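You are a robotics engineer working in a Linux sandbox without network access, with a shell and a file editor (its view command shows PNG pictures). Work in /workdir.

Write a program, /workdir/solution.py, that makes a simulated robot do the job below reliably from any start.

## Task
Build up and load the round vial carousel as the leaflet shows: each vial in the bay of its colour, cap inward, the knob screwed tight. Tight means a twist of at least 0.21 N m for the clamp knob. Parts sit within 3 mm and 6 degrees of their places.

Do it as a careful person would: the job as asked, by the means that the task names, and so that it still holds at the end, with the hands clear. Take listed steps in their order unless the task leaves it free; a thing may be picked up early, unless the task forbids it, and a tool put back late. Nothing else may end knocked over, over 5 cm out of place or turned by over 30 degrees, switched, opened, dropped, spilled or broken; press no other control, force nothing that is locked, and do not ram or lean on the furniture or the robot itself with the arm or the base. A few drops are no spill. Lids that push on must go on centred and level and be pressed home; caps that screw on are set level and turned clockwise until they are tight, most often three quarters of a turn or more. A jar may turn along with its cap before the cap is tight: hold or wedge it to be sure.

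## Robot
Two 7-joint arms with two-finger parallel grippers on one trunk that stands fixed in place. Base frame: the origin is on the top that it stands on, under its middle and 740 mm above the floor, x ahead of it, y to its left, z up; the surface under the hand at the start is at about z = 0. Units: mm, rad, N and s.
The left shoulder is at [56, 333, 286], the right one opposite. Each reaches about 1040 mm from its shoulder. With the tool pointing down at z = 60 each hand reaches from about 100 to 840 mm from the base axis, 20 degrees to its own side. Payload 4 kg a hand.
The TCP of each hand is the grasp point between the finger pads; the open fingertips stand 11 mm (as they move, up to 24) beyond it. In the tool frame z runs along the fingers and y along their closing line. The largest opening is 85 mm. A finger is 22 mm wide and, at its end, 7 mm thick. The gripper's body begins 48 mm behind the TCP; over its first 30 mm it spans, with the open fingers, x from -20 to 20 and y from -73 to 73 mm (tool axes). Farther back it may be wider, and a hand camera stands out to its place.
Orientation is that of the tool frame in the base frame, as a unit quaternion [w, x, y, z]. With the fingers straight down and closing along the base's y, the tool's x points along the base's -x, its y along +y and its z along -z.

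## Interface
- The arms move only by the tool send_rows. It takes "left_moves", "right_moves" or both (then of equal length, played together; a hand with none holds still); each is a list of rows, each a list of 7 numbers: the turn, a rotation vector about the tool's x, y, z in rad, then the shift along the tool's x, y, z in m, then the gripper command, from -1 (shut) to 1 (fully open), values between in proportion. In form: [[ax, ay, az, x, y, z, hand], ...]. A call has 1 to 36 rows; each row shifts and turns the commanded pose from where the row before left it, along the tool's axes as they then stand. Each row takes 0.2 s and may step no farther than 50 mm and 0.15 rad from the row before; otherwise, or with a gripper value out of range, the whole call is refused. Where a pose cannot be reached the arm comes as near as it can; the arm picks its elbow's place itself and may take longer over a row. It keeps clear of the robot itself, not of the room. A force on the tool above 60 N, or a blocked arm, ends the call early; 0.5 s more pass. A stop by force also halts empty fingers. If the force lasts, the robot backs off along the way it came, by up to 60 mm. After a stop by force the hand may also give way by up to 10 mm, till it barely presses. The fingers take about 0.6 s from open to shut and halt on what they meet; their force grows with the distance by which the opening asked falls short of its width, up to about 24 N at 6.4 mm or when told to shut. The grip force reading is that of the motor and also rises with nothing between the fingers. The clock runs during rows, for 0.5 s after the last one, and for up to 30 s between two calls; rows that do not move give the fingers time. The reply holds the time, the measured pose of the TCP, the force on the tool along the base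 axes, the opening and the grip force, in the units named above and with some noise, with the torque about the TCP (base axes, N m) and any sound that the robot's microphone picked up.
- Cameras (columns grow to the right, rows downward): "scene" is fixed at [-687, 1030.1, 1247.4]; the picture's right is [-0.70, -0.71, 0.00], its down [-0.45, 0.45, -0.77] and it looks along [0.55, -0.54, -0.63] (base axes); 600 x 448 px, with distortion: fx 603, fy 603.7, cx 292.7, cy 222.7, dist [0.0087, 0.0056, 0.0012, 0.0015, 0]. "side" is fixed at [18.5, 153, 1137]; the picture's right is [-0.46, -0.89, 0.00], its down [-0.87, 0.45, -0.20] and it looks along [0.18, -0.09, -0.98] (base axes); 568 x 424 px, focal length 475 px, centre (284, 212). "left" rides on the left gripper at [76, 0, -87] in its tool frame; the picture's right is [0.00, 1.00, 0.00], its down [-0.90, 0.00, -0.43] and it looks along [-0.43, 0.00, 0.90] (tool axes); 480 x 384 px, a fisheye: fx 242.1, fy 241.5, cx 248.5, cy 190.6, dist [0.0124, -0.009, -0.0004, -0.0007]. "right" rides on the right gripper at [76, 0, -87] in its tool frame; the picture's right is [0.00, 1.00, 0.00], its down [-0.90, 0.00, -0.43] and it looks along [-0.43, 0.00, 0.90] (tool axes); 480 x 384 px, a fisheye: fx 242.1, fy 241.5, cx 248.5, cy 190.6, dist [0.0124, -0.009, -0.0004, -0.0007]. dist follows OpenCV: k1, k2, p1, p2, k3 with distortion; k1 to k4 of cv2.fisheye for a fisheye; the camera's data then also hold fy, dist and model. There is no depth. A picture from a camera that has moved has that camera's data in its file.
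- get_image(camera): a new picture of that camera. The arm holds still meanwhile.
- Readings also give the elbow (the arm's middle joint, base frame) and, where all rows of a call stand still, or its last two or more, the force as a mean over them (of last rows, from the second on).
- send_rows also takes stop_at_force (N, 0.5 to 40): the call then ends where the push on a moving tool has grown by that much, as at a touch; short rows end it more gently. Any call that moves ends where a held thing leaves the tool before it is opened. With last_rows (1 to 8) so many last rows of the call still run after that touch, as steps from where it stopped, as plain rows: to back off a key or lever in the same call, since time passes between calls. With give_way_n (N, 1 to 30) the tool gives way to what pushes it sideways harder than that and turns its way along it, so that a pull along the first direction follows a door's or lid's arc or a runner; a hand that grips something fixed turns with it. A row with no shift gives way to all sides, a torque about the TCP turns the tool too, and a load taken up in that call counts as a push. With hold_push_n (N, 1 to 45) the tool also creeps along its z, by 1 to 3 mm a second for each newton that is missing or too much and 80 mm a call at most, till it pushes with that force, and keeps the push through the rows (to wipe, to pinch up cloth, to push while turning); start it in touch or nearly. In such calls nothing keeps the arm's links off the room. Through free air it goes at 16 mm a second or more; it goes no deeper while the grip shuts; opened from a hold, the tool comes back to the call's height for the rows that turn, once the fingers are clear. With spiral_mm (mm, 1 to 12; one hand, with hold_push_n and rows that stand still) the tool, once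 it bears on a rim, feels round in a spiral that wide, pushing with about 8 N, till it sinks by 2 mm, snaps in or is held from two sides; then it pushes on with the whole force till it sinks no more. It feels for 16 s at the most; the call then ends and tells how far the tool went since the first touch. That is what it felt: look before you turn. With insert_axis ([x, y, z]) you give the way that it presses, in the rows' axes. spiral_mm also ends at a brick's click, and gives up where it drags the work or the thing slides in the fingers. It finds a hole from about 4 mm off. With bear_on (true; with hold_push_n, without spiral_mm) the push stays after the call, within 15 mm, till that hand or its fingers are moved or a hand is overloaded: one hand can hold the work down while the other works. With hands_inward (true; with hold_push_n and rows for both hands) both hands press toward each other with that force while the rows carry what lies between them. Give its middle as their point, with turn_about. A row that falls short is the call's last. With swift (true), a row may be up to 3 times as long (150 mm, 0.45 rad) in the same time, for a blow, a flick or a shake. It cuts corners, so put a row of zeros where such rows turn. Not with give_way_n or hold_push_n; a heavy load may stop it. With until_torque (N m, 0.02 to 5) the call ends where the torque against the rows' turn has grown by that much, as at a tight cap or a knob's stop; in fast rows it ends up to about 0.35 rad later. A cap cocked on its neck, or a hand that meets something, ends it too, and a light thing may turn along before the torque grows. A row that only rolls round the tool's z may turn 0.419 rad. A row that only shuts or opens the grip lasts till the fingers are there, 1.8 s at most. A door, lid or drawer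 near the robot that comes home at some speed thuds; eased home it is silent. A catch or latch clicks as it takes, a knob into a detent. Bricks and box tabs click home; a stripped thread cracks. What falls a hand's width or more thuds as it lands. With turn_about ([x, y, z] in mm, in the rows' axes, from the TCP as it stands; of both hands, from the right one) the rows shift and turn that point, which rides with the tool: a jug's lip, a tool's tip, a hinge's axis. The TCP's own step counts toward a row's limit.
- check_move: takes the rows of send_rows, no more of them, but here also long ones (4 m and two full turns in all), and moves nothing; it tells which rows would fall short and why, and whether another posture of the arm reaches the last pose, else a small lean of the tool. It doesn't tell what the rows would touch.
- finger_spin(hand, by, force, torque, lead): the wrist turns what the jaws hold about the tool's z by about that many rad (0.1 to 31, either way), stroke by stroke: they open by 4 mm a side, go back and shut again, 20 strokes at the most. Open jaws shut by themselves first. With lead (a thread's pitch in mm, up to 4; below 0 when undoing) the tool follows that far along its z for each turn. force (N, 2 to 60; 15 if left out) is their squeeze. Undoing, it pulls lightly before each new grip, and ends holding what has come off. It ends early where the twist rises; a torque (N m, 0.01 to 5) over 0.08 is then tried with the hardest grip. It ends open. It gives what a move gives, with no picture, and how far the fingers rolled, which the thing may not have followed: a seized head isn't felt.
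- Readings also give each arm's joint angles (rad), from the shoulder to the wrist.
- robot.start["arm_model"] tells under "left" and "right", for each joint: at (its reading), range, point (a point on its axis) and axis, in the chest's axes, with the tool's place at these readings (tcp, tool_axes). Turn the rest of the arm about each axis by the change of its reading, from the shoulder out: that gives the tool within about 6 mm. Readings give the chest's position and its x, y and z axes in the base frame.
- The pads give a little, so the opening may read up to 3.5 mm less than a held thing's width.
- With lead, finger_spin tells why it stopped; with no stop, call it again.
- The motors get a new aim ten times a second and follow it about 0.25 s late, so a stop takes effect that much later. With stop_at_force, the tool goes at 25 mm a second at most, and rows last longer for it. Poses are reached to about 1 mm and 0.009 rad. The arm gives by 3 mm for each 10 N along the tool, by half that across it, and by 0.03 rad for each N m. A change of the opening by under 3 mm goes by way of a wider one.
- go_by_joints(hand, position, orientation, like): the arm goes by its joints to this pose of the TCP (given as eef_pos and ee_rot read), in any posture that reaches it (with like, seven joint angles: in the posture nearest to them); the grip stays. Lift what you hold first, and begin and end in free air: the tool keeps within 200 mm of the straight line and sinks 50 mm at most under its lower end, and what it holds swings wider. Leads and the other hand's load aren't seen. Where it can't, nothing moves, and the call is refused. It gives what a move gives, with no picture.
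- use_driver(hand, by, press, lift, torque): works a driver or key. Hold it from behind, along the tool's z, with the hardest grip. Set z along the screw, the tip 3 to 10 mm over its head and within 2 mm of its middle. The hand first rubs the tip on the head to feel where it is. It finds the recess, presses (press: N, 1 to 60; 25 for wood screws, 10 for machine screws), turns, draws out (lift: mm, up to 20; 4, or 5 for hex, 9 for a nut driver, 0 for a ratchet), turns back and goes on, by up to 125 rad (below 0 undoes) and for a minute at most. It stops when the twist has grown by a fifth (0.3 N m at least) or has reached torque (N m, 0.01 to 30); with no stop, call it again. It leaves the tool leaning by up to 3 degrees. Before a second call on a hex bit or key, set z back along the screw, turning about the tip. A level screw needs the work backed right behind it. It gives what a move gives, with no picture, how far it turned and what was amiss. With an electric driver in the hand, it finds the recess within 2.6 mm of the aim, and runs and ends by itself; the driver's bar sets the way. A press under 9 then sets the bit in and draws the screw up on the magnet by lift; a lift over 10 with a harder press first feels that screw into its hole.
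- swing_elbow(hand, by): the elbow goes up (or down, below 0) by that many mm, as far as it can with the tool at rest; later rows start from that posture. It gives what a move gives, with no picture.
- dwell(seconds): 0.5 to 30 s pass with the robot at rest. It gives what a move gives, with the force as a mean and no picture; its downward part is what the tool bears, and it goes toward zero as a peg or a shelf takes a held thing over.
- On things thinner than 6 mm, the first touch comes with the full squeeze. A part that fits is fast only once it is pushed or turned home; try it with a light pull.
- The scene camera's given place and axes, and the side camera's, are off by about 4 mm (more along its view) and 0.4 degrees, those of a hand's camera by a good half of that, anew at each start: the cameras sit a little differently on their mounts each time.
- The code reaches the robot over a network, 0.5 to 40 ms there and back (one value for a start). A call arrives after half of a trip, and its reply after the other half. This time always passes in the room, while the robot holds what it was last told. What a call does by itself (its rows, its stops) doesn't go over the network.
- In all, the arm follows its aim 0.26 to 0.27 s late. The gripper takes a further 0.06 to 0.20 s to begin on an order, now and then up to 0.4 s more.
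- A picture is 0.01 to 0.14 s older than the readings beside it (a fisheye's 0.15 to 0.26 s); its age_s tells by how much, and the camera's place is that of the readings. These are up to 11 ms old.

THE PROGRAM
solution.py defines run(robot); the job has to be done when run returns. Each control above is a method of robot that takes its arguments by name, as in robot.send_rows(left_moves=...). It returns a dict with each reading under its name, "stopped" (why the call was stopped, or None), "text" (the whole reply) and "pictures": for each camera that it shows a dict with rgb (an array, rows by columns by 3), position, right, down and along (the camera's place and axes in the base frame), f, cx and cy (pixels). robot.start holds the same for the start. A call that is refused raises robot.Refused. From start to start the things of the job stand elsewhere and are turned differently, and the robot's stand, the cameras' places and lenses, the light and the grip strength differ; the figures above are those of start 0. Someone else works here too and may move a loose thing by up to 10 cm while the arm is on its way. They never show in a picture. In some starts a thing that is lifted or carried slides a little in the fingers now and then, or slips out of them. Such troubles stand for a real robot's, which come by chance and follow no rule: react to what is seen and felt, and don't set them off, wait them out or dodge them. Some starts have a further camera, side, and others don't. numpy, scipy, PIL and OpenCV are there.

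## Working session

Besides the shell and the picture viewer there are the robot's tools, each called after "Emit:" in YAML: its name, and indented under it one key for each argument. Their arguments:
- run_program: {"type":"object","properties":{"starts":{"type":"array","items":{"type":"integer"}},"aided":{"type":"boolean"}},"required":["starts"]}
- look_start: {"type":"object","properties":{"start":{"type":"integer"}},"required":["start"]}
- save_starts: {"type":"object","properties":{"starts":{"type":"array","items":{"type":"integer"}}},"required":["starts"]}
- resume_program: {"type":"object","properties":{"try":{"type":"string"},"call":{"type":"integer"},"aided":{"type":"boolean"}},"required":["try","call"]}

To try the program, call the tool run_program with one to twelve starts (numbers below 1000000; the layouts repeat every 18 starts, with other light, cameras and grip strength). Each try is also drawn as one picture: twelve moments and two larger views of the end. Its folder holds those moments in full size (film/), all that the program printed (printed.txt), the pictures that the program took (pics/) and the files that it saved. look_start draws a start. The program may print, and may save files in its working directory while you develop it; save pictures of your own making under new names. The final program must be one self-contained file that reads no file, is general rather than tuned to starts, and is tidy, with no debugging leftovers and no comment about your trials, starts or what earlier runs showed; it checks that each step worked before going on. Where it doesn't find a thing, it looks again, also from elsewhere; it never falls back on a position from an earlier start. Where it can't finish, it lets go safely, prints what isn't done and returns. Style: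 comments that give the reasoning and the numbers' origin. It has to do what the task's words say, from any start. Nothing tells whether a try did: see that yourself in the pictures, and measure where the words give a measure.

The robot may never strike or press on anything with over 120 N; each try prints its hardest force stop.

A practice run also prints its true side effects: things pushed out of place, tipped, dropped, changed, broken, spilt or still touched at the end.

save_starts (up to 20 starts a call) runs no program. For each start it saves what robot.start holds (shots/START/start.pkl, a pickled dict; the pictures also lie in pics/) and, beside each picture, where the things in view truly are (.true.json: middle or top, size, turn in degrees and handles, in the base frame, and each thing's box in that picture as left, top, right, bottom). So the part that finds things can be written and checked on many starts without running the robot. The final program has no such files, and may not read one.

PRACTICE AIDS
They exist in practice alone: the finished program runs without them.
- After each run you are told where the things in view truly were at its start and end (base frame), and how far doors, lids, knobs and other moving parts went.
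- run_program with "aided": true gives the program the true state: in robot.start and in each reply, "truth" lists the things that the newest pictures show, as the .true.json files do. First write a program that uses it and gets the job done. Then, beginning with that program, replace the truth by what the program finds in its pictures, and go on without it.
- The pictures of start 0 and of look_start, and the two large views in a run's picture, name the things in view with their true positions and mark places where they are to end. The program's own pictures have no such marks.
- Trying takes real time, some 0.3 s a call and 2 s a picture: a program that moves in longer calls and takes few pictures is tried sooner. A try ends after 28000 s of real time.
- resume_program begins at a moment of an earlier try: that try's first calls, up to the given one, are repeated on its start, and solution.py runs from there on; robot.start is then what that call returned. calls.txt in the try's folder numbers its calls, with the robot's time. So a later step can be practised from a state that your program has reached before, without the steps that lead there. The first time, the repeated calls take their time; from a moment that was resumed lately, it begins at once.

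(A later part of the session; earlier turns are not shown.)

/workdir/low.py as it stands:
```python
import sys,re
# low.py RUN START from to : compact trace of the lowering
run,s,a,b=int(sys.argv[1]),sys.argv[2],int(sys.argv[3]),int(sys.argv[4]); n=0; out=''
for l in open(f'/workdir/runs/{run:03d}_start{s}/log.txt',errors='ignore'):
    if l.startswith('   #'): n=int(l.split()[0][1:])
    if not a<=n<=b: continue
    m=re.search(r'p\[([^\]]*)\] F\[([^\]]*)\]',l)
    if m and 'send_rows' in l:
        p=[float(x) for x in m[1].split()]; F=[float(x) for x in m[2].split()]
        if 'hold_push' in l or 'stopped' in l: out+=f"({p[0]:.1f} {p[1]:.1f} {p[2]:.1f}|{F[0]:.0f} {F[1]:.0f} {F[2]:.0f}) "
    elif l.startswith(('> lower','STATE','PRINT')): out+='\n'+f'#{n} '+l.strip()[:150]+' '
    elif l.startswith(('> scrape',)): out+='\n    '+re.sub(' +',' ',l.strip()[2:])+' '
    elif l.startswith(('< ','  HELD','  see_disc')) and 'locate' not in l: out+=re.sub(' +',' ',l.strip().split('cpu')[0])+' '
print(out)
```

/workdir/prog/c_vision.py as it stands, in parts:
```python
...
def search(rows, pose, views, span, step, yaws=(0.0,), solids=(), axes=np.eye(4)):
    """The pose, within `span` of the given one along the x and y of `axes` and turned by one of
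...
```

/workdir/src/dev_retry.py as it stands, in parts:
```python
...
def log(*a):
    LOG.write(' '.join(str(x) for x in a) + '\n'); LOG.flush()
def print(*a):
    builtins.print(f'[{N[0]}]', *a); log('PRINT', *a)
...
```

Emit:
run_program:
  starts: [1002,1013,1008,1001,1004,1051,1053,1054,1048,1029,1057,1046]
  aided: true

```text
start 1002: the program ran to its end; ended at 1707 s after 789 calls; force stops 0; side effects: none; picture: runs/026_start1002/film.png
truly, at the start (base frame, mm): bay fin middle [220.0, 737.0, 22.0], turned -92.0 degrees; bay fin middle [254.0, 735.0, 22.0], turned -92.0 degrees; bay fin middle [288.0, 734.0, 22.0], turned -92.0 degrees; bay fin middle [322.0, 733.0, 22.0], turned -92.0 degrees; bay fin middle [356.0, 731.0, 22.0], turned -92.0 degrees; bay fin middle [390.0, 730.0, 22.0], turned -92.0 degrees; bay fin middle [424.0, 729.0, 22.0], turned -92.0 degrees; bay fin middle [457.0, 727.0, 22.0], turned -92.0 degrees; end stop middle [83.0, 757.0, 17.0], turned 42.0 degrees; end stop middle [184.0, 451.0, 17.0], turned -177.0 degrees; end stop middle [163.0, 615.0, 17.0], turned 180.0 degrees; end stop middle [225.0, 654.0, 17.0], turned 95.0 degrees; orange cap vial middle [245.0, 124.0, 27.0], turned 165.0 degrees; purple cap vial middle [146.0, 150.0, 27.0], turned -15.0 degrees; teal cap vial middle [293.0, 111.0, 27.0], turned 165.0 degrees; pink cap vial middle [195.0, 137.0, 27.0], turned -15.0 degrees
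truly, at the end (base frame, mm): bay fin middle [253.0, 433.0, 38.0], turned 179.0 degrees; bay fin middle [384.0, 365.0, 38.0], turned -91.0 degrees; bay fin middle [451.0, 497.0, 38.0], turned -1.0 degrees; bay fin middle [255.0, 499.0, 43.0], turned 179.0 degrees; bay fin middle [386.0, 563.0, 38.0], turned 89.0 degrees; bay fin middle [320.0, 564.0, 38.0], turned 89.0 degrees; bay fin middle [450.0, 429.0, 38.0], turned -1.0 degrees; bay fin middle [316.0, 366.0, 38.0], turned -91.0 degrees; end stop middle [482.0, 462.0, 38.0], turned -1.0 degrees; end stop middle [222.0, 467.0, 38.0], turned 179.0 degrees; end stop middle [350.0, 334.0, 38.0], turned 89.0 degrees; end stop middle [354.0, 595.0, 38.0], turned -91.0 degrees; orange cap vial middle [350.0, 375.0, 39.0], turned -1.0 degrees; purple cap vial middle [443.0, 462.0, 39.0], turned 89.0 degrees; teal cap vial middle [354.0, 554.0, 39.0], turned 179.0 degrees; pink cap vial middle [261.0, 465.0, 39.0], turned 89.0 degrees
[789] The carousel is loaded and its knob is tight.
calls 789 robot time 1707 real 2755

start 1013: the program ran to its end; ended at 1670 s after 759 calls; force stops 0; side effects: none; picture: runs/026_start1013/film.png
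truly, at the start (base frame, mm): bay fin middle [205.0, 345.0, 22.0], turned -92.0 degrees; bay fin middle [239.0, 344.0, 22.0], turned -92.0 degrees; bay fin middle [273.0, 343.0, 22.0], turned -92.0 degrees; bay fin middle [307.0, 341.0, 22.0], turned -92.0 degrees; bay fin middle [341.0, 340.0, 22.0], turned -92.0 degrees; bay fin middle [375.0, 339.0, 22.0], turned -92.0 degrees; bay fin middle [409.0, 338.0, 22.0], turned -92.0 degrees; bay fin middle [443.0, 337.0, 22.0], turned -92.0 degrees; end stop middle [162.0, 134.0, 17.0], turned -6.0 degrees; end stop middle [565.0, 324.0, 17.0], turned 42.0 degrees; end stop middle [451.0, 232.0, 17.0], turned -91.0 degrees; end stop middle [534.0, 276.0, 17.0], turned -89.0 degrees; orange cap vial middle [341.0, -221.0, 27.0], turned -172.0 degrees; purple cap vial middle [240.0, -235.0, 27.0], turned 8.0 degrees; teal cap vial middle [391.0, -215.0, 27.0], turned -172.0 degrees; pink cap vial middle [289.0, -228.0, 27.0], turned 8.0 degrees
truly, at the end (base frame, mm): bay fin middle [253.0, 95.0, 38.0], turned -179.0 degrees; bay fin middle [254.0, 29.0, 38.0], turned -179.0 degrees; bay fin middle [385.0, 163.0, 38.0], turned 91.0 degrees; bay fin middle [317.0, 161.0, 38.0], turned 91.0 degrees; bay fin middle [320.0, -36.0, 38.0], turned -89.0 degrees; bay fin middle [388.0, -35.0, 38.0], turned -89.0 degrees; bay fin middle [451.0, 32.0, 38.0], turned 1.0 degrees; bay fin middle [451.0, 99.0, 38.0], turned 1.0 degrees; end stop middle [354.0, -67.0, 38.0], turned 91.0 degrees; end stop middle [222.0, 62.0, 38.0], turned 1.0 degrees; end stop middle [482.0, 65.0, 38.0], turned 1.0 degrees; end stop middle [351.0, 194.0, 38.0], turned 91.0 degrees; orange cap vial middle [353.0, -26.0, 39.0], turned 1.0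 degrees; purple cap vial middle [442.0, 65.0, 39.0], turned -89.0 degrees; teal cap vial middle [351.0, 154.0, 39.0], turned -179.0 degrees; pink cap vial middle [263.0, 61.0, 39.0], turned 91.0 degrees
[759] The carousel is loaded and its knob is tight.
calls 759 robot time 1670 real 2683

start 1008: the program ran to its end; ended at 1620 s after 709 calls; force stops 0; side effects: none; picture: runs/026_start1008/film.png
truly, at the start (base frame, mm): bay fin middle [232.0, 361.0, 22.0], turned -91.0 degrees; bay fin middle [266.0, 360.0, 22.0], turned -91.0 degrees; bay fin middle [300.0, 360.0, 22.0], turned -91.0 degrees; bay fin middle [334.0, 359.0, 22.0], turned -91.0 degrees; bay fin middle [368.0, 359.0, 22.0], turned -91.0 degrees; bay fin middle [402.0, 359.0, 22.0], turned -91.0 degrees; bay fin middle [436.0, 358.0, 22.0], turned -91.0 degrees; bay fin middle [470.0, 358.0, 22.0], turned -91.0 degrees; end stop middle [159.0, 86.0, 17.0], turned 151.0 degrees; end stop middle [330.0, 270.0, 17.0], turned 22.0 degrees; end stop middle [583.0, 382.0, 17.0], turned 68.0 degrees; end stop middle [144.0, 258.0, 17.0], turned 120.0 degrees; orange cap vial middle [272.0, -244.0, 27.0], turned 156.0 degrees; purple cap vial middle [179.0, -202.0, 27.0], turned -24.0 degrees; teal cap vial middle [318.0, -264.0, 27.0], turned 156.0 degrees; pink cap vial middle [225.0, -222.0, 27.0], turned -24.0 degrees
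truly, at the end (base frame, mm): bay fin middle [252.0, 96.0, 38.0], turned 180.0 degrees; bay fin middle [252.0, 30.0, 38.0], turned 180.0 degrees; bay fin middle [384.0, 161.0, 38.0], turned 90.0 degrees; bay fin middle [318.0, 162.0, 38.0], turned 90.0 degrees; bay fin middle [317.0, -36.0, 38.0], turned -90.0 degrees; bay fin middle [385.0, -36.0, 38.0], turned -90.0 degrees; bay fin middle [449.0, 28.0, 38.0], turned 0.0 degrees; bay fin middle [450.0, 96.0, 38.0], turned 0.0 degrees; end stop middle [481.0, 62.0, 38.0], turned 0.0 degrees; end stop middle [221.0, 64.0, 38.0], turned 180.0 degrees; end stop middle [352.0, 193.0, 38.0], turned -90.0 degrees; end stop middle [350.0, -67.0, 38.0], turned -90.0 degrees; orange cap vial middle [351.0, -26.0, 39.0], turned 180.0 degrees; purple cap vial middle [441.0, 62.0, 39.0], turned 90.0 degrees; teal cap vial middle [352.0, 153.0, 39.0], turned 180.0 degrees; pink cap vial middle [260.0, 62.0, 39.0], turned 90.0 degrees
[709] The carousel is loaded and its knob is tight.
calls 709 robot time 1620 real 2545

start 1001: the program ran to its end; ended at 1865 s after 863 calls; force stops 0; side effects: none; picture: runs/026_start1001/film.png
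truly, at the start (base frame, mm): bay fin middle [232.0, 552.0, 22.0], turned -90.0 degrees; bay fin middle [266.0, 552.0, 22.0], turned -90.0 degrees; bay fin middle [300.0, 552.0, 22.0], turned -90.0 degrees; bay fin middle [334.0, 552.0, 22.0], turned -90.0 degrees; bay fin middle [368.0, 552.0, 22.0], turned -90.0 degrees; bay fin middle [402.0, 552.0, 22.0], turned -90.0 degrees; bay fin middle [436.0, 552.0, 22.0], turned -90.0 degrees; bay fin middle [470.0, 552.0, 22.0], turned -90.0 degrees; end stop middle [429.0, 465.0, 17.0], turned -41.0 degrees; end stop middle [152.0, 376.0, 17.0], turned 2.0 degrees; end stop middle [81.0, 459.0, 17.0], turned -149.0 degrees; end stop middle [583.0, 542.0, 17.0], turned -159.0 degrees; orange cap vial middle [340.0, -13.0, 27.0], turned -168.0 degrees; purple cap vial middle [240.0, -35.0, 27.0], turned 12.0 degrees; teal cap vial middle [389.0, -3.0, 27.0], turned -168.0 degrees; pink cap vial middle [289.0, -24.0, 27.0], turned 12.0 degrees
truly, at the end (base frame, mm): bay fin middle [252.0, 294.0, 38.0], turned -178.0 degrees; bay fin middle [254.0, 227.0, 38.0], turned -178.0 degrees; bay fin middle [452.0, 233.0, 38.0], turned 2.0 degrees; bay fin middle [316.0, 362.0, 38.0], turned 92.0 degrees; bay fin middle [320.0, 164.0, 38.0], turned -88.0 degrees; bay fin middle [388.0, 166.0, 38.0], turned -88.0 degrees; bay fin middle [449.0, 301.0, 38.0], turned 2.0 degrees; bay fin middle [381.0, 364.0, 38.0], turned 92.0 degrees; end stop middle [482.0, 267.0, 38.0], turned 2.0 degrees; end stop middle [222.0, 260.0, 38.0], turned -178.0 degrees; end stop middle [355.0, 134.0, 38.0], turned 92.0 degrees; end stop middle [348.0, 394.0, 38.0], turned 92.0 degrees; orange cap vial middle [354.0, 173.0, 39.0], turned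 2.0 degrees; purple cap vial middle [443.0, 267.0, 39.0], turned -88.0 degrees; teal cap vial middle [350.0, 355.0, 39.0], turned -178.0 degrees; pink cap vial middle [261.0, 261.0, 39.0], turned 92.0 degrees
[200] Trouble: the fin at the purple bay would not go in
[863] The carousel is loaded and its knob is tight.
calls 863 robot time 1865 real 2982

start 1004: the program ran to its end; ended at 2193 s after 769 calls; force stops 0; side effects: none; picture: runs/026_start1004/film.png
truly, at the start (base frame, mm): bay fin middle [233.0, 356.0, 22.0], turned -90.0 degrees; bay fin middle [267.0, 356.0, 22.0], turned -90.0 degrees; bay fin middle [301.0, 356.0, 22.0], turned -90.0 degrees; bay fin middle [335.0, 356.0, 22.0], turned -90.0 degrees; bay fin middle [369.0, 356.0, 22.0], turned -90.0 degrees; bay fin middle [403.0, 356.0, 22.0], turned -90.0 degrees; bay fin middle [437.0, 356.0, 22.0], turned -90.0 degrees; bay fin middle [471.0, 356.0, 22.0], turned -90.0 degrees; end stop middle [211.0, 249.0, 17.0], turned 100.0 degrees; end stop middle [91.0, 98.0, 17.0], turned 123.0 degrees; end stop middle [353.0, 275.0, 17.0], turned -102.0 degrees; end stop middle [577.0, 380.0, 17.0], turned -151.0 degrees; orange cap vial middle [267.0, -281.0, 27.0], turned 171.0 degrees; purple cap vial middle [166.0, -266.0, 27.0], turned -8.0 degrees; teal cap vial middle [316.0, -288.0, 27.0], turned 171.0 degrees; pink cap vial middle [215.0, -273.0, 27.0], turned -8.0 degrees
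truly, at the end (base frame, mm): bay fin middle [253.0, 95.0, 38.0], turned -180.0 degrees; bay fin middle [270.0, 259.0, 2.0], turned -36.0 degrees; bay fin middle [384.0, 162.0, 38.0], turned 90.0 degrees; bay fin middle [319.0, 162.0, 38.0], turned 90.0 degrees; bay fin middle [319.0, -35.0, 38.0], turned -90.0 degrees; bay fin middle [384.0, -35.0, 38.0], turned -90.0 degrees; bay fin middle [450.0, 30.0, 38.0], turned 0.0 degrees; bay fin middle [450.0, 96.0, 38.0], turned 0.0 degrees; end stop middle [211.0, 249.0, 17.0], turned 100.0 degrees; end stop middle [91.0, 98.0, 17.0], turned 123.0 degrees; end stop middle [353.0, 275.0, 17.0], turned -102.0 degrees; end stop middle [577.0, 380.0, 17.0], turned -151.0 degrees; orange cap vial middle [267.0, -281.0, 27.0], turned 171.0 degrees; purple cap vial middle [166.0, -266.0, 27.0], turned -8.0 degrees; teal cap vial middle [316.0, -288.0, 27.0], turned 171.0 degrees; pink cap vial middle [215.0, -273.0, 27.0], turned -8.0 degrees
[300] Trouble: the right arm did not arrive: stopped (right hand): the held thing left the tool; the commanded pose is now the measured one
[327] Trouble: the fin seems to lie where no hand can take it
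[351] Trouble: the fin seems to lie where no hand can take it
[375] Trouble: the fin seems to lie where no hand can take it
[423] Trouble: the fin seems to lie where no hand can take it
[471] Trouble: the fin seems to lie where no hand can take it
[495] Trouble: the fin seems to lie where no hand can take it
[519] Trouble: the fin seems to lie where no hand can take it
[555] Trouble: the fin was not caught by the fingers
[672] Trouble: the fin seems to lie where no hand can take it
[696] Trouble: the fin seems to lie where no hand can take it
[720] Trouble: the fin seems to lie where no hand can take it
[768] Trouble: the fin at the pink bay could not be put in its place
[769] Not done: fin at the pink bay, end stop at the purple bay, end stop at the teal bay, end stop at the pink bay, end stop at the orange bay, purple vial, teal vial, pink vial, orange vial, collar, spider, knob.
calls 769 robot time 2193 real 3213

start 1051: the program ran to its end; ended at 2810 s after 1233 calls; force stops 0; side effects: none; picture: runs/026_start1051/film.png
truly, at the start (base frame, mm): bay fin middle [233.0, 456.0, 22.0], turned -90.0 degrees; bay fin middle [267.0, 456.0, 22.0], turned -90.0 degrees; bay fin middle [301.0, 456.0, 22.0], turned -90.0 degrees; bay fin middle [335.0, 456.0, 22.0], turned -90.0 degrees; bay fin middle [369.0, 456.0, 22.0], turned -90.0 degrees; bay fin middle [403.0, 456.0, 22.0], turned -90.0 degrees; bay fin middle [437.0, 456.0, 22.0], turned -90.0 degrees; bay fin middle [471.0, 456.0, 22.0], turned -90.0 degrees; end stop middle [161.0, 363.0, 17.0], turned 168.0 degrees; end stop middle [151.0, 251.0, 17.0], turned 146.0 degrees; end stop middle [104.0, 426.0, 17.0], turned 126.0 degrees; end stop middle [555.0, 451.0, 17.0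], turned 31.0 degrees; orange cap vial middle [290.0, -63.0, 27.0], turned -172.0 degrees; purple cap vial middle [189.0, -78.0, 27.0], turned 8.0 degrees; teal cap vial middle [340.0, -56.0, 27.0], turned -172.0 degrees; pink cap vial middle [238.0, -71.0, 27.0], turned 8.0 degrees
truly, at the end (base frame, mm): bay fin middle [254.0, 204.0, 38.0], turned 176.0 degrees; bay fin middle [250.0, 138.0, 38.0], turned 176.0 degrees; bay fin middle [391.0, 260.0, 38.0], turned 86.0 degrees; bay fin middle [452.0, 191.0, 38.0], turned -4.0 degrees; bay fin middle [312.0, 67.0, 38.0], turned -94.0 degrees; bay fin middle [377.0, 63.0, 38.0], turned -94.0 degrees; bay fin middle [447.0, 123.0, 38.0], turned -4.0 degrees; bay fin middle [322.0, 261.0, 43.0], turned 86.0 degrees; end stop middle [480.0, 155.0, 38.0], turned -4.0 degrees; end stop middle [221.0, 172.0, 38.0], turned -4.0 degrees; end stop middle [343.0, 34.0, 38.0], turned 86.0 degrees; end stop middle [359.0, 293.0, 38.0], turned -94.0 degrees; orange cap vial middle [344.0, 73.0, 39.0], turned -4.0 degrees; purple cap vial middle [441.0, 158.0, 39.0], turned 86.0 degrees; teal cap vial middle [357.0, 253.0, 39.0], turned 176.0 degrees; pink cap vial middle [260.0, 170.0, 39.0], turned 86.0 degrees
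[236] Trouble: the fin at the purple bay would not go in
[258] Trouble: the left arm did not arrive: stopped (left hand): the held thing left the tool; the commanded pose is now the measured one
[328] Trouble: the fin is no longer in its place
[548] Trouble: go_by_joints was refused: it found no way there; nothing moved
[840] Trouble: the end stop at the purple bay would not go in
[857] Trouble: the end stop is no longer in its place
[1233] The carousel is loaded and its knob is tight.
calls 1233 robot time 2810 real 4216

start 1053: the program ran to its end; ended at 1596 s after 719 calls; force stops 0; side effects: none; picture: runs/026_start1053/film.png
truly, at the start (base frame, mm): bay fin middle [233.0, 356.0, 22.0], turned -90.0 degrees; bay fin middle [267.0, 356.0, 22.0], turned -90.0 degrees; bay fin middle [301.0, 356.0, 22.0], turned -90.0 degrees; bay fin middle [335.0, 356.0, 22.0], turned -90.0 degrees; bay fin middle [369.0, 356.0, 22.0], turned -90.0 degrees; bay fin middle [403.0, 356.0, 22.0], turned -90.0 degrees; bay fin middle [437.0, 356.0, 22.0], turned -90.0 degrees; bay fin middle [471.0, 356.0, 22.0], turned -90.0 degrees; end stop middle [208.0, 255.0, 17.0], turned 24.0 degrees; end stop middle [115.0, 109.0, 17.0], turned -50.0 degrees; end stop middle [268.0, 241.0, 17.0], turned -69.0 degrees; end stop middle [377.0, 259.0, 17.0], turned -157.0 degrees; orange cap vial middle [273.0, -220.0, 27.0], turned -179.0 degrees; purple cap vial middle [171.0, -221.0, 27.0], turned 1.0 degrees; teal cap vial middle [323.0, -219.0, 27.0], turned -179.0 degrees; pink cap vial middle [221.0, -221.0, 27.0], turned 1.0 degrees
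truly, at the end (base frame, mm): bay fin middle [252.0, 96.0, 38.0], turned -179.0 degrees; bay fin middle [253.0, 28.0, 38.0], turned -179.0 degrees; bay fin middle [382.0, 163.0, 38.0], turned 91.0 degrees; bay fin middle [317.0, 162.0, 38.0], turned 91.0 degrees; bay fin middle [319.0, -37.0, 38.0], turned -89.0 degrees; bay fin middle [387.0, -35.0, 38.0], turned -89.0 degrees; bay fin middle [451.0, 32.0, 38.0], turned 1.0 degrees; bay fin middle [450.0, 96.0, 38.0], turned 1.0 degrees; end stop middle [350.0, 193.0, 38.0], turned 91.0 degrees; end stop middle [353.0, -67.0, 38.0], turned 91.0 degrees; end stop middle [221.0, 61.0, 38.0], turned -179.0 degrees; end stop middle [482.0, 65.0, 38.0], turned -179.0 degrees; orange cap vial middle [352.0, -28.0, 39.0], turned 1.0 degrees; purple cap vial middle [442.0, 65.0, 39.0], turned -89.0 degrees; teal cap vial middle [351.0, 154.0, 39.0], turned -179.0 degrees; pink cap vial middle [262.0, 61.0, 39.0], turned 91.0 degrees
[719] The carousel is loaded and its knob is tight.
calls 719 robot time 1596 real 2540

start 1054: the program ran to its end; ended at 1504 s after 710 calls; force stops 0; side effects: none; picture: runs/026_start1054/film.png
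truly, at the start (base frame, mm): bay fin middle [233.0, 456.0, 22.0], turned -90.0 degrees; bay fin middle [267.0, 456.0, 22.0], turned -90.0 degrees; bay fin middle [301.0, 456.0, 22.0], turned -90.0 degrees; bay fin middle [335.0, 456.0, 22.0], turned -90.0 degrees; bay fin middle [369.0, 456.0, 22.0], turned -90.0 degrees; bay fin middle [403.0, 456.0, 22.0], turned -90.0 degrees; bay fin middle [437.0, 456.0, 22.0], turned -90.0 degrees; bay fin middle [471.0, 456.0, 22.0], turned -90.0 degrees; end stop middle [171.0, 218.0, 17.0], turned 144.0 degrees; end stop middle [158.0, 434.0, 17.0], turned 60.0 degrees; end stop middle [421.0, 362.0, 17.0], turned -167.0 degrees; end stop middle [566.0, 461.0, 17.0], turned 123.0 degrees; orange cap vial middle [275.0, -171.0, 27.0], turned -165.0 degrees; purple cap vial middle [176.0, -197.0, 27.0], turned 15.0 degrees; teal cap vial middle [323.0, -158.0, 27.0], turned -165.0 degrees; pink cap vial middle [224.0, -184.0, 27.0], turned 15.0 degrees
truly, at the end (base frame, mm): bay fin middle [252.0, 195.0, 38.0], turned -180.0 degrees; bay fin middle [253.0, 128.0, 38.0], turned -180.0 degrees; bay fin middle [317.0, 261.0, 38.0], turned 90.0 degrees; bay fin middle [385.0, 262.0, 38.0], turned 90.0 degrees; bay fin middle [319.0, 63.0, 38.0], turned -90.0 degrees; bay fin middle [387.0, 64.0, 38.0], turned -90.0 degrees; bay fin middle [451.0, 129.0, 38.0], turned 0.0 degrees; bay fin middle [451.0, 197.0, 38.0], turned 0.0 degrees; end stop middle [222.0, 161.0, 38.0], turned 0.0 degrees; end stop middle [351.0, 292.0, 38.0], turned 91.0 degrees; end stop middle [353.0, 32.0, 38.0], turned 90.0 degrees; end stop middle [482.0, 163.0, 38.0], turned 0.0 degrees; orange cap vial middle [352.0, 73.0, 39.0], turned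 0.0 degrees; purple cap vial middle [441.0, 162.0, 39.0], turned 90.0 degrees; teal cap vial middle [352.0, 252.0, 39.0], turned -180.0 degrees; pink cap vial middle [262.0, 161.0, 39.0], turned 90.0 degrees
[710] The carousel is loaded and its knob is tight.
calls 710 robot time 1504 real 2395

start 1048: the program ran to its end; ended at 1592 s after 718 calls; force stops 0; side effects: none; picture: runs/026_start1048/film.png
truly, at the start (base frame, mm): bay fin middle [207.0, 358.0, 22.0], turned -91.0 degrees; bay fin middle [241.0, 358.0, 22.0], turned -91.0 degrees; bay fin middle [275.0, 357.0, 22.0], turned -91.0 degrees; bay fin middle [309.0, 357.0, 22.0], turned -91.0 degrees; bay fin middle [343.0, 356.0, 22.0], turned -91.0 degrees; bay fin middle [377.0, 355.0, 22.0], turned -91.0 degrees; bay fin middle [411.0, 355.0, 22.0], turned -91.0 degrees; bay fin middle [445.0, 354.0, 22.0], turned -91.0 degrees; end stop middle [83.0, 95.0, 17.0], turned -157.0 degrees; end stop middle [402.0, 259.0, 17.0], turned -70.0 degrees; end stop middle [157.0, 158.0, 17.0], turned 62.0 degrees; end stop middle [475.0, 265.0, 17.0], turned 156.0 degrees; orange cap vial middle [300.0, -262.0, 27.0], turned -162.0 degrees; purple cap vial middle [203.0, -293.0, 27.0], turned 18.0 degrees; teal cap vial middle [348.0, -247.0, 27.0], turned -162.0 degrees; pink cap vial middle [250.0, -278.0, 27.0], turned 18.0 degrees
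truly, at the end (base frame, mm): bay fin middle [254.0, 96.0, 38.0], turned 180.0 degrees; bay fin middle [253.0, 31.0, 38.0], turned 180.0 degrees; bay fin middle [386.0, 162.0, 38.0], turned 90.0 degrees; bay fin middle [319.0, 161.0, 38.0], turned 90.0 degrees; bay fin middle [318.0, -36.0, 38.0], turned -90.0 degrees; bay fin middle [386.0, -36.0, 38.0], turned -90.0 degrees; bay fin middle [451.0, 29.0, 38.0], turned 0.0 degrees; bay fin middle [451.0, 97.0, 38.0], turned 0.0 degrees; end stop middle [351.0, -68.0, 38.0], turned 90.0 degrees; end stop middle [222.0, 63.0, 38.0], turned 180.0 degrees; end stop middle [353.0, 193.0, 38.0], turned 90.0 degrees; end stop middle [482.0, 62.0, 38.0], turned 180.0 degrees; orange cap vial middle [353.0, -27.0, 39.0], turned 0.0 degrees; purple cap vial middle [443.0, 63.0, 39.0], turned -90.0 degrees; teal cap vial middle [353.0, 153.0, 39.0], turned 180.0 degrees; pink cap vial middle [262.0, 63.0, 39.0], turned 90.0 degrees
[718] The carousel is loaded and its knob is tight.
calls 718 robot time 1592 real 2549

start 1029: the program ran to its end; ended at 3644 s after 1220 calls; force stops 0; side effects: none; picture: runs/026_start1029/film.png
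truly, at the start (base frame, mm): bay fin middle [233.0, 406.0, 22.0], turned -90.0 degrees; bay fin middle [267.0, 406.0, 22.0], turned -90.0 degrees; bay fin middle [301.0, 406.0, 22.0], turned -90.0 degrees; bay fin middle [335.0, 406.0, 22.0], turned -90.0 degrees; bay fin middle [369.0, 406.0, 22.0], turned -90.0 degrees; bay fin middle [403.0, 406.0, 22.0], turned -90.0 degrees; bay fin middle [437.0, 406.0, 22.0], turned -90.0 degrees; bay fin middle [471.0, 406.0, 22.0], turned -90.0 degrees; end stop middle [83.0, 63.0, 17.0], turned -48.0 degrees; end stop middle [44.0, 198.0, 17.0], turned 113.0 degrees; end stop middle [617.0, 399.0, 17.0], turned -92.0 degrees; end stop middle [452.0, 311.0, 17.0], turned -119.0 degrees; orange cap vial middle [337.0, -190.0, 27.0], turned 170.0 degrees; purple cap vial middle [237.0, -172.0, 27.0], turned -10.0 degrees; teal cap vial middle [386.0, -199.0, 27.0], turned 170.0 degrees; pink cap vial middle [286.0, -181.0, 27.0], turned -10.0 degrees
truly, at the end (base frame, mm): bay fin middle [252.0, 146.0, 38.0], turned -180.0 degrees; bay fin middle [253.0, 81.0, 38.0], turned -180.0 degrees; bay fin middle [173.0, -41.0, 2.0], turned 1.0 degrees; bay fin middle [377.0, 296.0, 2.0], turned 176.0 degrees; bay fin middle [318.0, 14.0, 38.0], turned -90.0 degrees; bay fin middle [386.0, 15.0, 38.0], turned -90.0 degrees; bay fin middle [451.0, 81.0, 38.0], turned 0.0 degrees; bay fin middle [450.0, 147.0, 38.0], turned 0.0 degrees; end stop middle [83.0, 63.0, 17.0], turned -48.0 degrees; end stop middle [44.0, 198.0, 17.0], turned 113.0 degrees; end stop middle [617.0, 399.0, 17.0], turned -92.0 degrees; end stop middle [452.0, 311.0, 17.0], turned -119.0 degrees; orange cap vial middle [337.0, -190.0, 27.0], turned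 170.0 degrees; purple cap vial middle [237.0, -172.0, 27.0], turned -10.0 degrees; teal cap vial middle [386.0, -199.0, 27.0], turned 170.0 degrees; pink cap vial middle [286.0, -181.0, 27.0], turned -10.0 degrees
[196] Trouble: the left arm did not arrive: stopped (left hand): the held thing left the tool; the commanded pose is now the measured one
[394] Trouble: go_by_joints was refused: it found no way there; nothing moved
[460] Trouble: the fin at the teal bay would not go in
[476] Trouble: the fin is no longer in its place
[762] Trouble: the right arm did not arrive: stopped (right hand): the held thing left the tool; the commanded pose is now the measured one
[820] Trouble: the fin seems to lie where no hand can take it
[847] Trouble: the fin seems to lie where no hand can take it
[979] Trouble: the fin seems to lie where no hand can take it
[1003] Trouble: the fin seems to lie where no hand can take it
[1027] Trouble: the fin seems to lie where no hand can take it
[1051] Trouble: the fin seems to lie where no hand can take it
[1075] Trouble: the fin seems to lie where no hand can take it
[1099] Trouble: the fin seems to lie where no hand can take it
[1123] Trouble: the fin seems to lie where no hand can take it
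[1147] Trouble: the fin seems to lie where no hand can take it
[1171] Trouble: the fin seems to lie where no hand can take it
[1195] Trouble: the fin seems to lie where no hand can take it
[1219] Trouble: the fin at the teal bay could not be put in its place
[1220] Not done: fin at the teal bay, fin at the teal bay, end stop at the purple bay, end stop at the teal bay, end stop at the pink bay, end stop at the orange bay, purple vial, teal vial, pink vial, orange vial, collar, spider, knob.
calls 1220 robot time 3644 real 4973

start 1057: the program ran to its end; ended at 2100 s after 907 calls; force stops 0; side effects: none; picture: runs/026_start1057/film.png
truly, at the start (base frame, mm): bay fin middle [196.0, 355.0, 22.0], turned -89.0 degrees; bay fin middle [230.0, 356.0, 22.0], turned -89.0 degrees; bay fin middle [264.0, 356.0, 22.0], turned -89.0 degrees; bay fin middle [298.0, 357.0, 22.0], turned -89.0 degrees; bay fin middle [332.0, 357.0, 22.0], turned -89.0 degrees; bay fin middle [366.0, 358.0, 22.0], turned -89.0 degrees; bay fin middle [400.0, 359.0, 22.0], turned -89.0 degrees; bay fin middle [434.0, 359.0, 22.0], turned -89.0 degrees; end stop middle [165.0, 259.0, 17.0], turned -25.0 degrees; end stop middle [438.0, 245.0, 17.0], turned 127.0 degrees; end stop middle [379.0, 251.0, 17.0], turned 31.0 degrees; end stop middle [495.0, 319.0, 17.0], turned -90.0 degrees; orange cap vial middle [274.0, -274.0, 27.0], turned 161.0 degrees; purple cap vial middle [177.0, -241.0, 27.0], turned -19.0 degrees; teal cap vial middle [321.0, -291.0, 27.0], turned 161.0 degrees; pink cap vial middle [224.0, -257.0, 27.0], turned -19.0 degrees
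truly, at the end (base frame, mm): bay fin middle [252.0, 98.0, 38.0], turned 180.0 degrees; bay fin middle [252.0, 30.0, 38.0], turned 180.0 degrees; bay fin middle [386.0, 162.0, 38.0], turned 90.0 degrees; bay fin middle [318.0, 162.0, 38.0], turned 90.0 degrees; bay fin middle [317.0, -35.0, 38.0], turned -90.0 degrees; bay fin middle [383.0, -36.0, 38.0], turned -90.0 degrees; bay fin middle [450.0, 28.0, 38.0], turned 0.0 degrees; bay fin middle [448.0, 97.0, 43.0], turned -1.0 degrees; end stop middle [350.0, -67.0, 38.0], turned -90.0 degrees; end stop middle [481.0, 62.0, 38.0], turned 180.0 degrees; end stop middle [353.0, 193.0, 38.0], turned 90.0 degrees; end stop middle [221.0, 64.0, 38.0], turned 0.0 degrees; orange cap vial middle [350.0, -28.0, 39.0], turned 0.0 degrees; purple cap vial middle [442.0, 63.0, 39.0], turned -90.0 degrees; teal cap vial middle [353.0, 153.0, 39.0], turned 180.0 degrees; pink cap vial middle [260.0, 63.0, 39.0], turned 90.0 degrees
[305] Trouble: the right arm did not arrive: stopped (right hand): the held thing left the tool; the commanded pose is now the measured one
[349] Trouble: the fin was not caught by the fingers
[392] Trouble: the fin was not caught by the fingers
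[907] The carousel is loaded and its knob is tight.
calls 907 robot time 2100 real 3161

start 1046: the program ran to its end; ended at 1606 s after 751 calls; force stops 0; side effects: none; picture: runs/026_start1046/film.png
truly, at the start (base frame, mm): bay fin middle [233.0, 437.0, 22.0], turned -88.0 degrees; bay fin middle [267.0, 439.0, 22.0], turned -88.0 degrees; bay fin middle [301.0, 440.0, 22.0], turned -88.0 degrees; bay fin middle [335.0, 442.0, 22.0], turned -88.0 degrees; bay fin middle [369.0, 443.0, 22.0], turned -88.0 degrees; bay fin middle [403.0, 444.0, 22.0], turned -88.0 degrees; bay fin middle [437.0, 446.0, 22.0], turned -88.0 degrees; bay fin middle [471.0, 447.0, 22.0], turned -88.0 degrees; end stop middle [544.0, 451.0, 17.0], turned -161.0 degrees; end stop middle [398.0, 345.0, 17.0], turned 84.0 degrees; end stop middle [133.0, 422.0, 17.0], turned -117.0 degrees; end stop middle [495.0, 355.0, 17.0], turned -82.0 degrees; orange cap vial middle [271.0, -145.0, 27.0], turned 161.0 degrees; purple cap vial middle [174.0, -111.0, 27.0], turned -19.0 degrees; teal cap vial middle [318.0, -162.0, 27.0], turned 161.0 degrees; pink cap vial middle [221.0, -128.0, 27.0], turned -19.0 degrees
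truly, at the end (base frame, mm): bay fin middle [252.0, 197.0, 38.0], turned -180.0 degrees; bay fin middle [317.0, 262.0, 38.0], turned 90.0 degrees; bay fin middle [252.0, 129.0, 38.0], turned -180.0 degrees; bay fin middle [385.0, 262.0, 38.0], turned 90.0 degrees; bay fin middle [318.0, 64.0, 38.0], turned -90.0 degrees; bay fin middle [386.0, 64.0, 38.0], turned -90.0 degrees; bay fin middle [450.0, 131.0, 38.0], turned 0.0 degrees; bay fin middle [450.0, 197.0, 38.0], turned 0.0 degrees; end stop middle [351.0, 293.0, 38.0], turned 90.0 degrees; end stop middle [482.0, 164.0, 38.0], turned 0.0 degrees; end stop middle [221.0, 162.0, 38.0], turned 180.0 degrees; end stop middle [352.0, 33.0, 38.0], turned 90.0 degrees; orange cap vial middle [351.0, 73.0, 39.0], turned 0.0 degrees; purple cap vial middle [442.0, 165.0, 39.0], turned -90.0 degrees; teal cap vial middle [352.0, 253.0, 39.0], turned -180.0 degrees; pink cap vial middle [260.0, 162.0, 39.0], turned 90.0 degrees
[358] Trouble: the end stop could not be lifted
[466] Trouble: go_by_joints was refused: it found no way there; nothing moved
[751] The carousel is loaded and its knob is tight.
calls 751 robot time 1606 real 2533
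```

```bash
cd /workdir && cat > t44.py <<'E'
import re,glob,sys,numpy as np
# every lowering of a fin or stop: first touch, heights after each phase, result
for f in sorted(glob.glob(f'runs/{int(sys.argv[1]):03d}_start*/log.txt')):
    n=0;cur=None;held=''
    for l in open(f,errors='ignore'):
        if l.startswith('   #'): n=int(l.split()[0][1:])
        if 'HELD' in l: held=re.sub(' +',' ',l.split('off')[1].strip())
        if l.startswith('> lower') and ('fin' in l or 'stop' in l): cur=[n,l.split()[3],[]]; z=None
        elif cur:
            m=re.search(r'p\[([^\]]*)\] F\[([^\]]*)\]',l)
            if m and 'hold_push' in l: z=float(m[1].split()[2]); cur[2].append(z) if not cur[2] else None; cnt=cnt+1 if 'cnt' in dir() else 0
            if l.startswith('> scrape'): cnt=0
            if l.startswith('< scrape'): cur[2]+=[f"{l.split()[3][0]}{cnt}",z]
            if l.startswith('< lower'):
                ok=l.split()[3]=='True'; tot=cur[2][0]-z
                if not ok or not 10.8<tot<14.5: print(f[14:18],cur[0],cur[1],cur[2],'end',z,f'sunk {tot:.1f}',ok,held)
                cur=None
E
python3 t44.py 26
```

```text
1001 124 fin [69.5, 'T2', 67.6, 'T2', 65.7] end 67.9 sunk 1.6 False [-9.6 -0.2 -0.1] tilt 0 yaw 0
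1001 137 fin [69.9, 'T3', 66.7, 'F10', 64.9] end 67.6 sunk 2.3 False [-10.1 -0.2 -0.6] tilt 0 yaw 0
1001 159 fin [69.8, 'T2', 65.8, 'F9', 64.6] end 67.6 sunk 2.2 False [-9.9 0.3 0.3] tilt 1 yaw 0
1001 179 fin [69.7, 'T4', 65.6, 'F10', 64.5] end 67.3 sunk 2.4 False [-9.7 0.5 -0. ] tilt 1 yaw 0
1001 545 end [70.8, 'F8', 71.0] end 71.0 sunk -0.2 False [ 6.5 0.2 -0.4] tilt 0 yaw 0
1001 560 end [70.9, 'F9', 70.8] end 70.8 sunk 0.1 False [ 4.1 -0. -0.1] tilt 5 yaw 0
1002 249 fin [71.7, 'T4', 68.8, 'T2', 66.8] end 67.1 sunk 4.6 False [ 0.3 0.3 -0.3] tilt 0 yaw 0
1002 264 fin [72.8, 'T5', 67.3, 'T1', 64.5] end 64.6 sunk 8.2 False [0.7 0.5 0.5] tilt 3 yaw 0
1002 279 fin [73.6, 'T4', 69.5, 'T1', 63.4] end 63.7 sunk 9.9 True [ 0.1 -0.4 2.3] tilt 6 yaw 0
1004 258 fin [70.2, 'F8', 70.4] end 70.4 sunk -0.2 False [1.6 0.1 0.1] tilt 0 yaw 0
1013 289 fin [69.4, 'T4', 67.1, 'T1', 65.0] end 67.4 sunk 2.0 False [-0.1 0. -0.5] tilt 0 yaw 0
1013 373 end [70.3, 'T4', 68.0, 'T1', 65.7] end 67.9 sunk 2.4 False [ 0.1 -0. 0.6] tilt 0 yaw 0
1013 387 end [70.2, 'T3', 67.7, 'T1', 65.8] end 67.9 sunk 2.3 False [0.5 0.2 0.4] tilt 1 yaw 0
1013 433 end [70.6, 'T2', 68.5, 'T1', 66.5] end 68.6 sunk 2.0 False [ 0.6 0.2 -0.2] tilt 0 yaw 0
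1029 398 fin [79.4, 'F8', 79.6] end 79.6 sunk -0.2 False [-0.5 0. -8.9] tilt 6 yaw 0
1029 413 fin [79.3, 'F10', 79.3] end 79.3 sunk 0.0 False [-2.5 -0.4 -0.5] tilt 3 yaw 0
1029 430 fin [79.1, 'F9', 78.6] end 78.6 sunk 0.5 False [-5.6 0.2 -1.1] tilt 2 yaw 0
1029 446 fin [78.8, 'F9', 78.7] end 78.7 sunk 0.1 False [-7.9 -0.4 -1.2] tilt 1 yaw 0
1051 151 fin [69.4, 'T4', 67.6, 'F9', 67.2] end 63.8 sunk 5.6 False [ 3.7 -0.3 0.4] tilt 0 yaw 0
1051 173 fin [67.7, 'T6', 65.6, 'F11', 65.3] end 63.4 sunk 4.3 False [ 2.9 -0.3 0.7] tilt 6 yaw 0
1051 199 fin [66.3, 'F10', 65.6] end 64.9 sunk 1.4 False [3.4 0.2 2.2] tilt 6 yaw 0
1051 218 fin [66.3, 'F11', 65.2] end 64.0 sunk 2.3 False [3.7 0.3 2.8] tilt 0 yaw 0
1051 553 fin [72.2, 'T5', 67.5, 'T1', 64.9] end 63.1 sunk 9.1 False [-1.9 0.2 -2. ] tilt 2 yaw 0
1051 704 end [72.3, 'T4', 70.4, 'T1', 68.4] end 70.2 sunk 2.1 False [0.6 0.4 0.5] tilt 1 yaw 0
1051 789 end [82.1, 'F8', 82.0] end 82.0 sunk 0.1 False [-4.1 -0.2 -9. ] tilt 14 yaw 89
1051 805 end [82.1, 'F8', 81.7] end 81.7 sunk 0.4 False [-7.9 0. 1.1] tilt 13 yaw 89
1051 820 end [104.2] end 104.2 sunk 0.0 False [-10.9 -0. 1. ] tilt 8 yaw 0
1051 826 end [80.3, 'F9', 80.2] end 80.2 sunk 0.1 False [-8. 0.4 1.1] tilt 6 yaw 0
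1053 197 fin [69.9, 'T2', 68.0, 'T1', 65.3] end 67.6 sunk 2.3 False [ 1.1 -0.1 -0.6] tilt 0 yaw 0
1054 427 end [90.5] end 90.5 sunk 0.0 False [-4.6 0.3 -0.1] tilt 0 yaw 0
1057 121 fin [70.0, 'T4', 67.9, 'T1', 65.5] end 64.3 sunk 5.7 False [ 0.2 -0. 0. ] tilt 0 yaw 0
1057 135 fin [71.8, 'T4', 62.4] end 61.7 sunk 10.1 True [-0.2 0.1 1.2] tilt 5 yaw 0
1057 573 end [71.0, 'T3', 68.9, 'T1', 66.9] end 68.8 sunk 2.2 False [-0.3 0.1 -0. ] tilt 0 yaw 0
```

```bash
cd /workdir && python3 low.py 26 1002 245 296 | cut -c1-420; python3 low.py 26 1013 285 305 | cut -c1-420;  python3 low.py 26 1013 370 400 | cut -c1-420; python3 low.py 26 1057 118 150 | cut -c1-420; grep -h INSPECT runs/026_start1002/log.txt | sed -n 25,48p | awk '{printf "%s ", $NF} END {print ""}'
```

```text
HELD fin off [ 0.3 0.3 -0.3] tilt 0 yaw 0 see_disc True [352.6 463. 0. 0.1] 
#249 > lower  left fin at the pink bay (254.3 498.5 71.8|-0 0 0) (254.4 498.6 71.7|-0 0 3) 
    scrape left [ 0. -1. 0.] 6 (254.3 498.1 71.7|-1 1 3) (254.5 497.7 71.6|-0 2 3) (254.5 497.2 71.6|-0 1 3) (254.8 495.2 68.8|0 -0 -1) < scrape = True  
    scrape left [-1. -0. 0.] 8 (254.3 495.8 67.0|0 -1 3) (253.4 496.1 66.8|1 -1 3) < scrape = True  (255.1 496.2 68.1|-0 -0 4) (254.7 495.7 67.1|-1 1 5) < lower = False  HELD fin off [0.7 0.5 0.5] tilt 3 yaw 0 see_disc True [352.9 463. 0. 0.2] 
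#264 > lower  left fin at the pink bay (254.5 500.1 72.9|1 -0 0) (254.6 500.1 72.8|-0 -1 3) 
    scrape left [ 0. -1. 0.] 6 (254.5 499.6 72.8|0 -0 3) (254.6 498.6 72.5|-0 1 3) (254.7 498.0 72.7|0 1 4) (254.9 497.5 72.4|0 1 3) (253.9 495.3 67.3|-0 0 -0) < scrape = True  
    scrape left [-1. -0. 0.] 8 (253.5 495.6 64.5|0 0 3) < scrape = True  (256.3 495.4 66.0|0 0 3) (255.9 495.6 64.6|-1 -0 5) < lower = False  HELD fin off [ 0.1 -0.4 2.3] tilt 6 yaw 0 see_disc True [352.9 463. 0. 0.2] 
#279 > lower  left fin at the pink bay (254.3 499.4 73.8|0 0 0) (254.9 499.3 73.6|-0 -2 3) 
    scrape left [ 0. -1. 0.] 6 (254.9 498.3 73.6|-0 1 2) (254.9 497.7 73.7|-0 1 4) (255.0 497.1 73.6|0 1 3) (254.8 495.8 69.5|0 -0 -0) < scrape = True  
    scrape left [-1. -0. 0.] 8 (254.0 496.1 63.4|1 -0 3) < scrape = True  (256.7 495.8 64.4|-2 -0 4) (256.5 495.7 63.7|-0 -0 5) < lower = True  
#293 STATE 293 t549 Move(fin[220.6 736.3   5.  -92.3] left G(w3 [-1.   0.  38.8] z[ 0.2  0.  -1. ]) cost 0.7 -> fin at the pink bay) 
HELD fin off [-0.1 0. -0.5] tilt 0 yaw 0 see_disc True [351.4 62.9 0. -0.1] 
#289 > lower  right fin at the pink bay (250.9 99.6 69.5|-1 1 1) (250.9 99.8 69.4|-0 -0 2) 
    scrape right [-0. -1. 0.] 6 (250.6 99.6 69.4|-0 0 4) (250.3 98.6 69.4|-0 0 2) (250.1 97.6 69.4|-1 1 3) (250.6 96.0 67.1|-0 0 -1) < scrape = True  
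    scrape right [-1. 0. 0.] 8 (250.7 96.5 65.0|0 -1 3) < scrape = True  (252.3 96.8 67.5|-0 -1 4) (252.2 96.9 67.4|-0 -1 5) < lower = False  HELD fin off [-0.2 0.2 0.3] tilt 1 yaw 0 see_disc True [351.2 62.9 0. -0.1] 
#303 > lower  right fin at the pink bay 
HELD end stop off [ 0.1 -0. 0.6] tilt 0 yaw 0 see_disc True [350.9 63.1 0. -0.2] 
#373 > lower  right end stop at the orange bay (350.9 -70.6 70.6|-1 -0 1) (351.8 -70.7 70.3|-1 -0 5) 
    scrape right [0. 1. 0.] 6 (351.9 -70.3 70.3|-0 -0 5) (351.7 -69.6 70.2|-2 -0 4) (351.7 -69.1 70.3|-0 0 4) (350.9 -67.4 68.0|-0 1 0) < scrape = True  
    scrape right [ 1. -0. 0.] 8 (352.1 -67.3 65.7|-1 1 3) < scrape = True  (349.5 -67.8 68.0|0 0 4) (349.7 -67.7 67.9|-1 -0 8) < lower = False  HELD end stop off [0.5 0.2 0.4] tilt 1 yaw 0 see_disc True [350.8 63. 0. -0.2] 
#387 > lower  right end stop at the orange bay (350.7 -71.9 70.4|-0 0 1) (351.1 -71.5 70.2|-1 -0 4) 
    scrape right [0. 1. 0.] 6 (351.3 -70.6 70.3|-0 -0 2) (351.4 -69.4 70.6|0 -0 4) (350.5 -67.7 67.7|1 2 -0) < scrape = True  
    scrape right [ 1. -0. 0.] 8 (351.5 -67.6 65.8|-1 3 3) < scrape = True  (348.4 -68.0 67.9|-0 1 4) (348.4 -68.1 67.9|-0 2 6) < lower = False  HELD end stop off [-0.3 0.5 0.3] tilt 1 yaw 0 see_disc True [350.9 63.1 0. -0.1] 
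#400 > lower  right end stop at the orange bay 
HELD fin off [ 0.2 -0. 0. ] tilt 0 yaw 0 see_disc True [351.7 63.1 0. 0.2] 
#121 > lower  left fin at the purple bay (453.1 99.8 70.2|-1 0 1) (452.7 99.9 70.0|-0 0 3) 
    scrape left [ 0. -1. -0.] 6 (452.8 99.9 70.0|-1 0 3) (453.0 99.3 70.0|0 0 2) (453.5 98.4 70.1|0 2 3) (452.4 96.9 67.9|-0 -1 -1) < scrape = True  
    scrape left [1. 0. 0.] 8 (453.3 96.6 65.5|-1 0 4) < scrape = True  (451.8 96.7 66.2|-1 1 2) (452.2 96.7 64.3|1 0 5) < lower = False  HELD fin off [-0.2 0.1 1.2] tilt 5 yaw 0 see_disc True [351.6 62.8 0. 0.1] 
#135 > lower  left fin at the purple bay (451.7 100.6 71.7|0 -1 0) (452.4 100.0 71.8|-2 -0 5) 
    scrape left [ 0. -1. -0.] 6 (452.4 98.8 71.7|-1 0 3) (452.3 98.1 71.7|-1 0 5) (452.6 97.7 71.7|-0 1 2) (451.8 96.8 62.4|0 -0 -1) < scrape = True  (450.2 96.5 63.4|2 1 4) (450.6 96.7 61.7|2 1 4) < lower = True  
#148 STATE 148 t306 Move(fin[331.6 357.4   5.  -89.3] left G(w3 [ 2.   0.  37.1] z[ 0.  0. -1.]) cost 0.8 -> fin at the orange bay) 
0.68 0.37 0.68 0.43 0.41 0.35 0.69 0.34 0.42 0.51 0.41 0.26 0.39 0.38 0.25 0.28 0.21 0.26 0.55 0.30 0.39 0.37 0.24 0.34 
```

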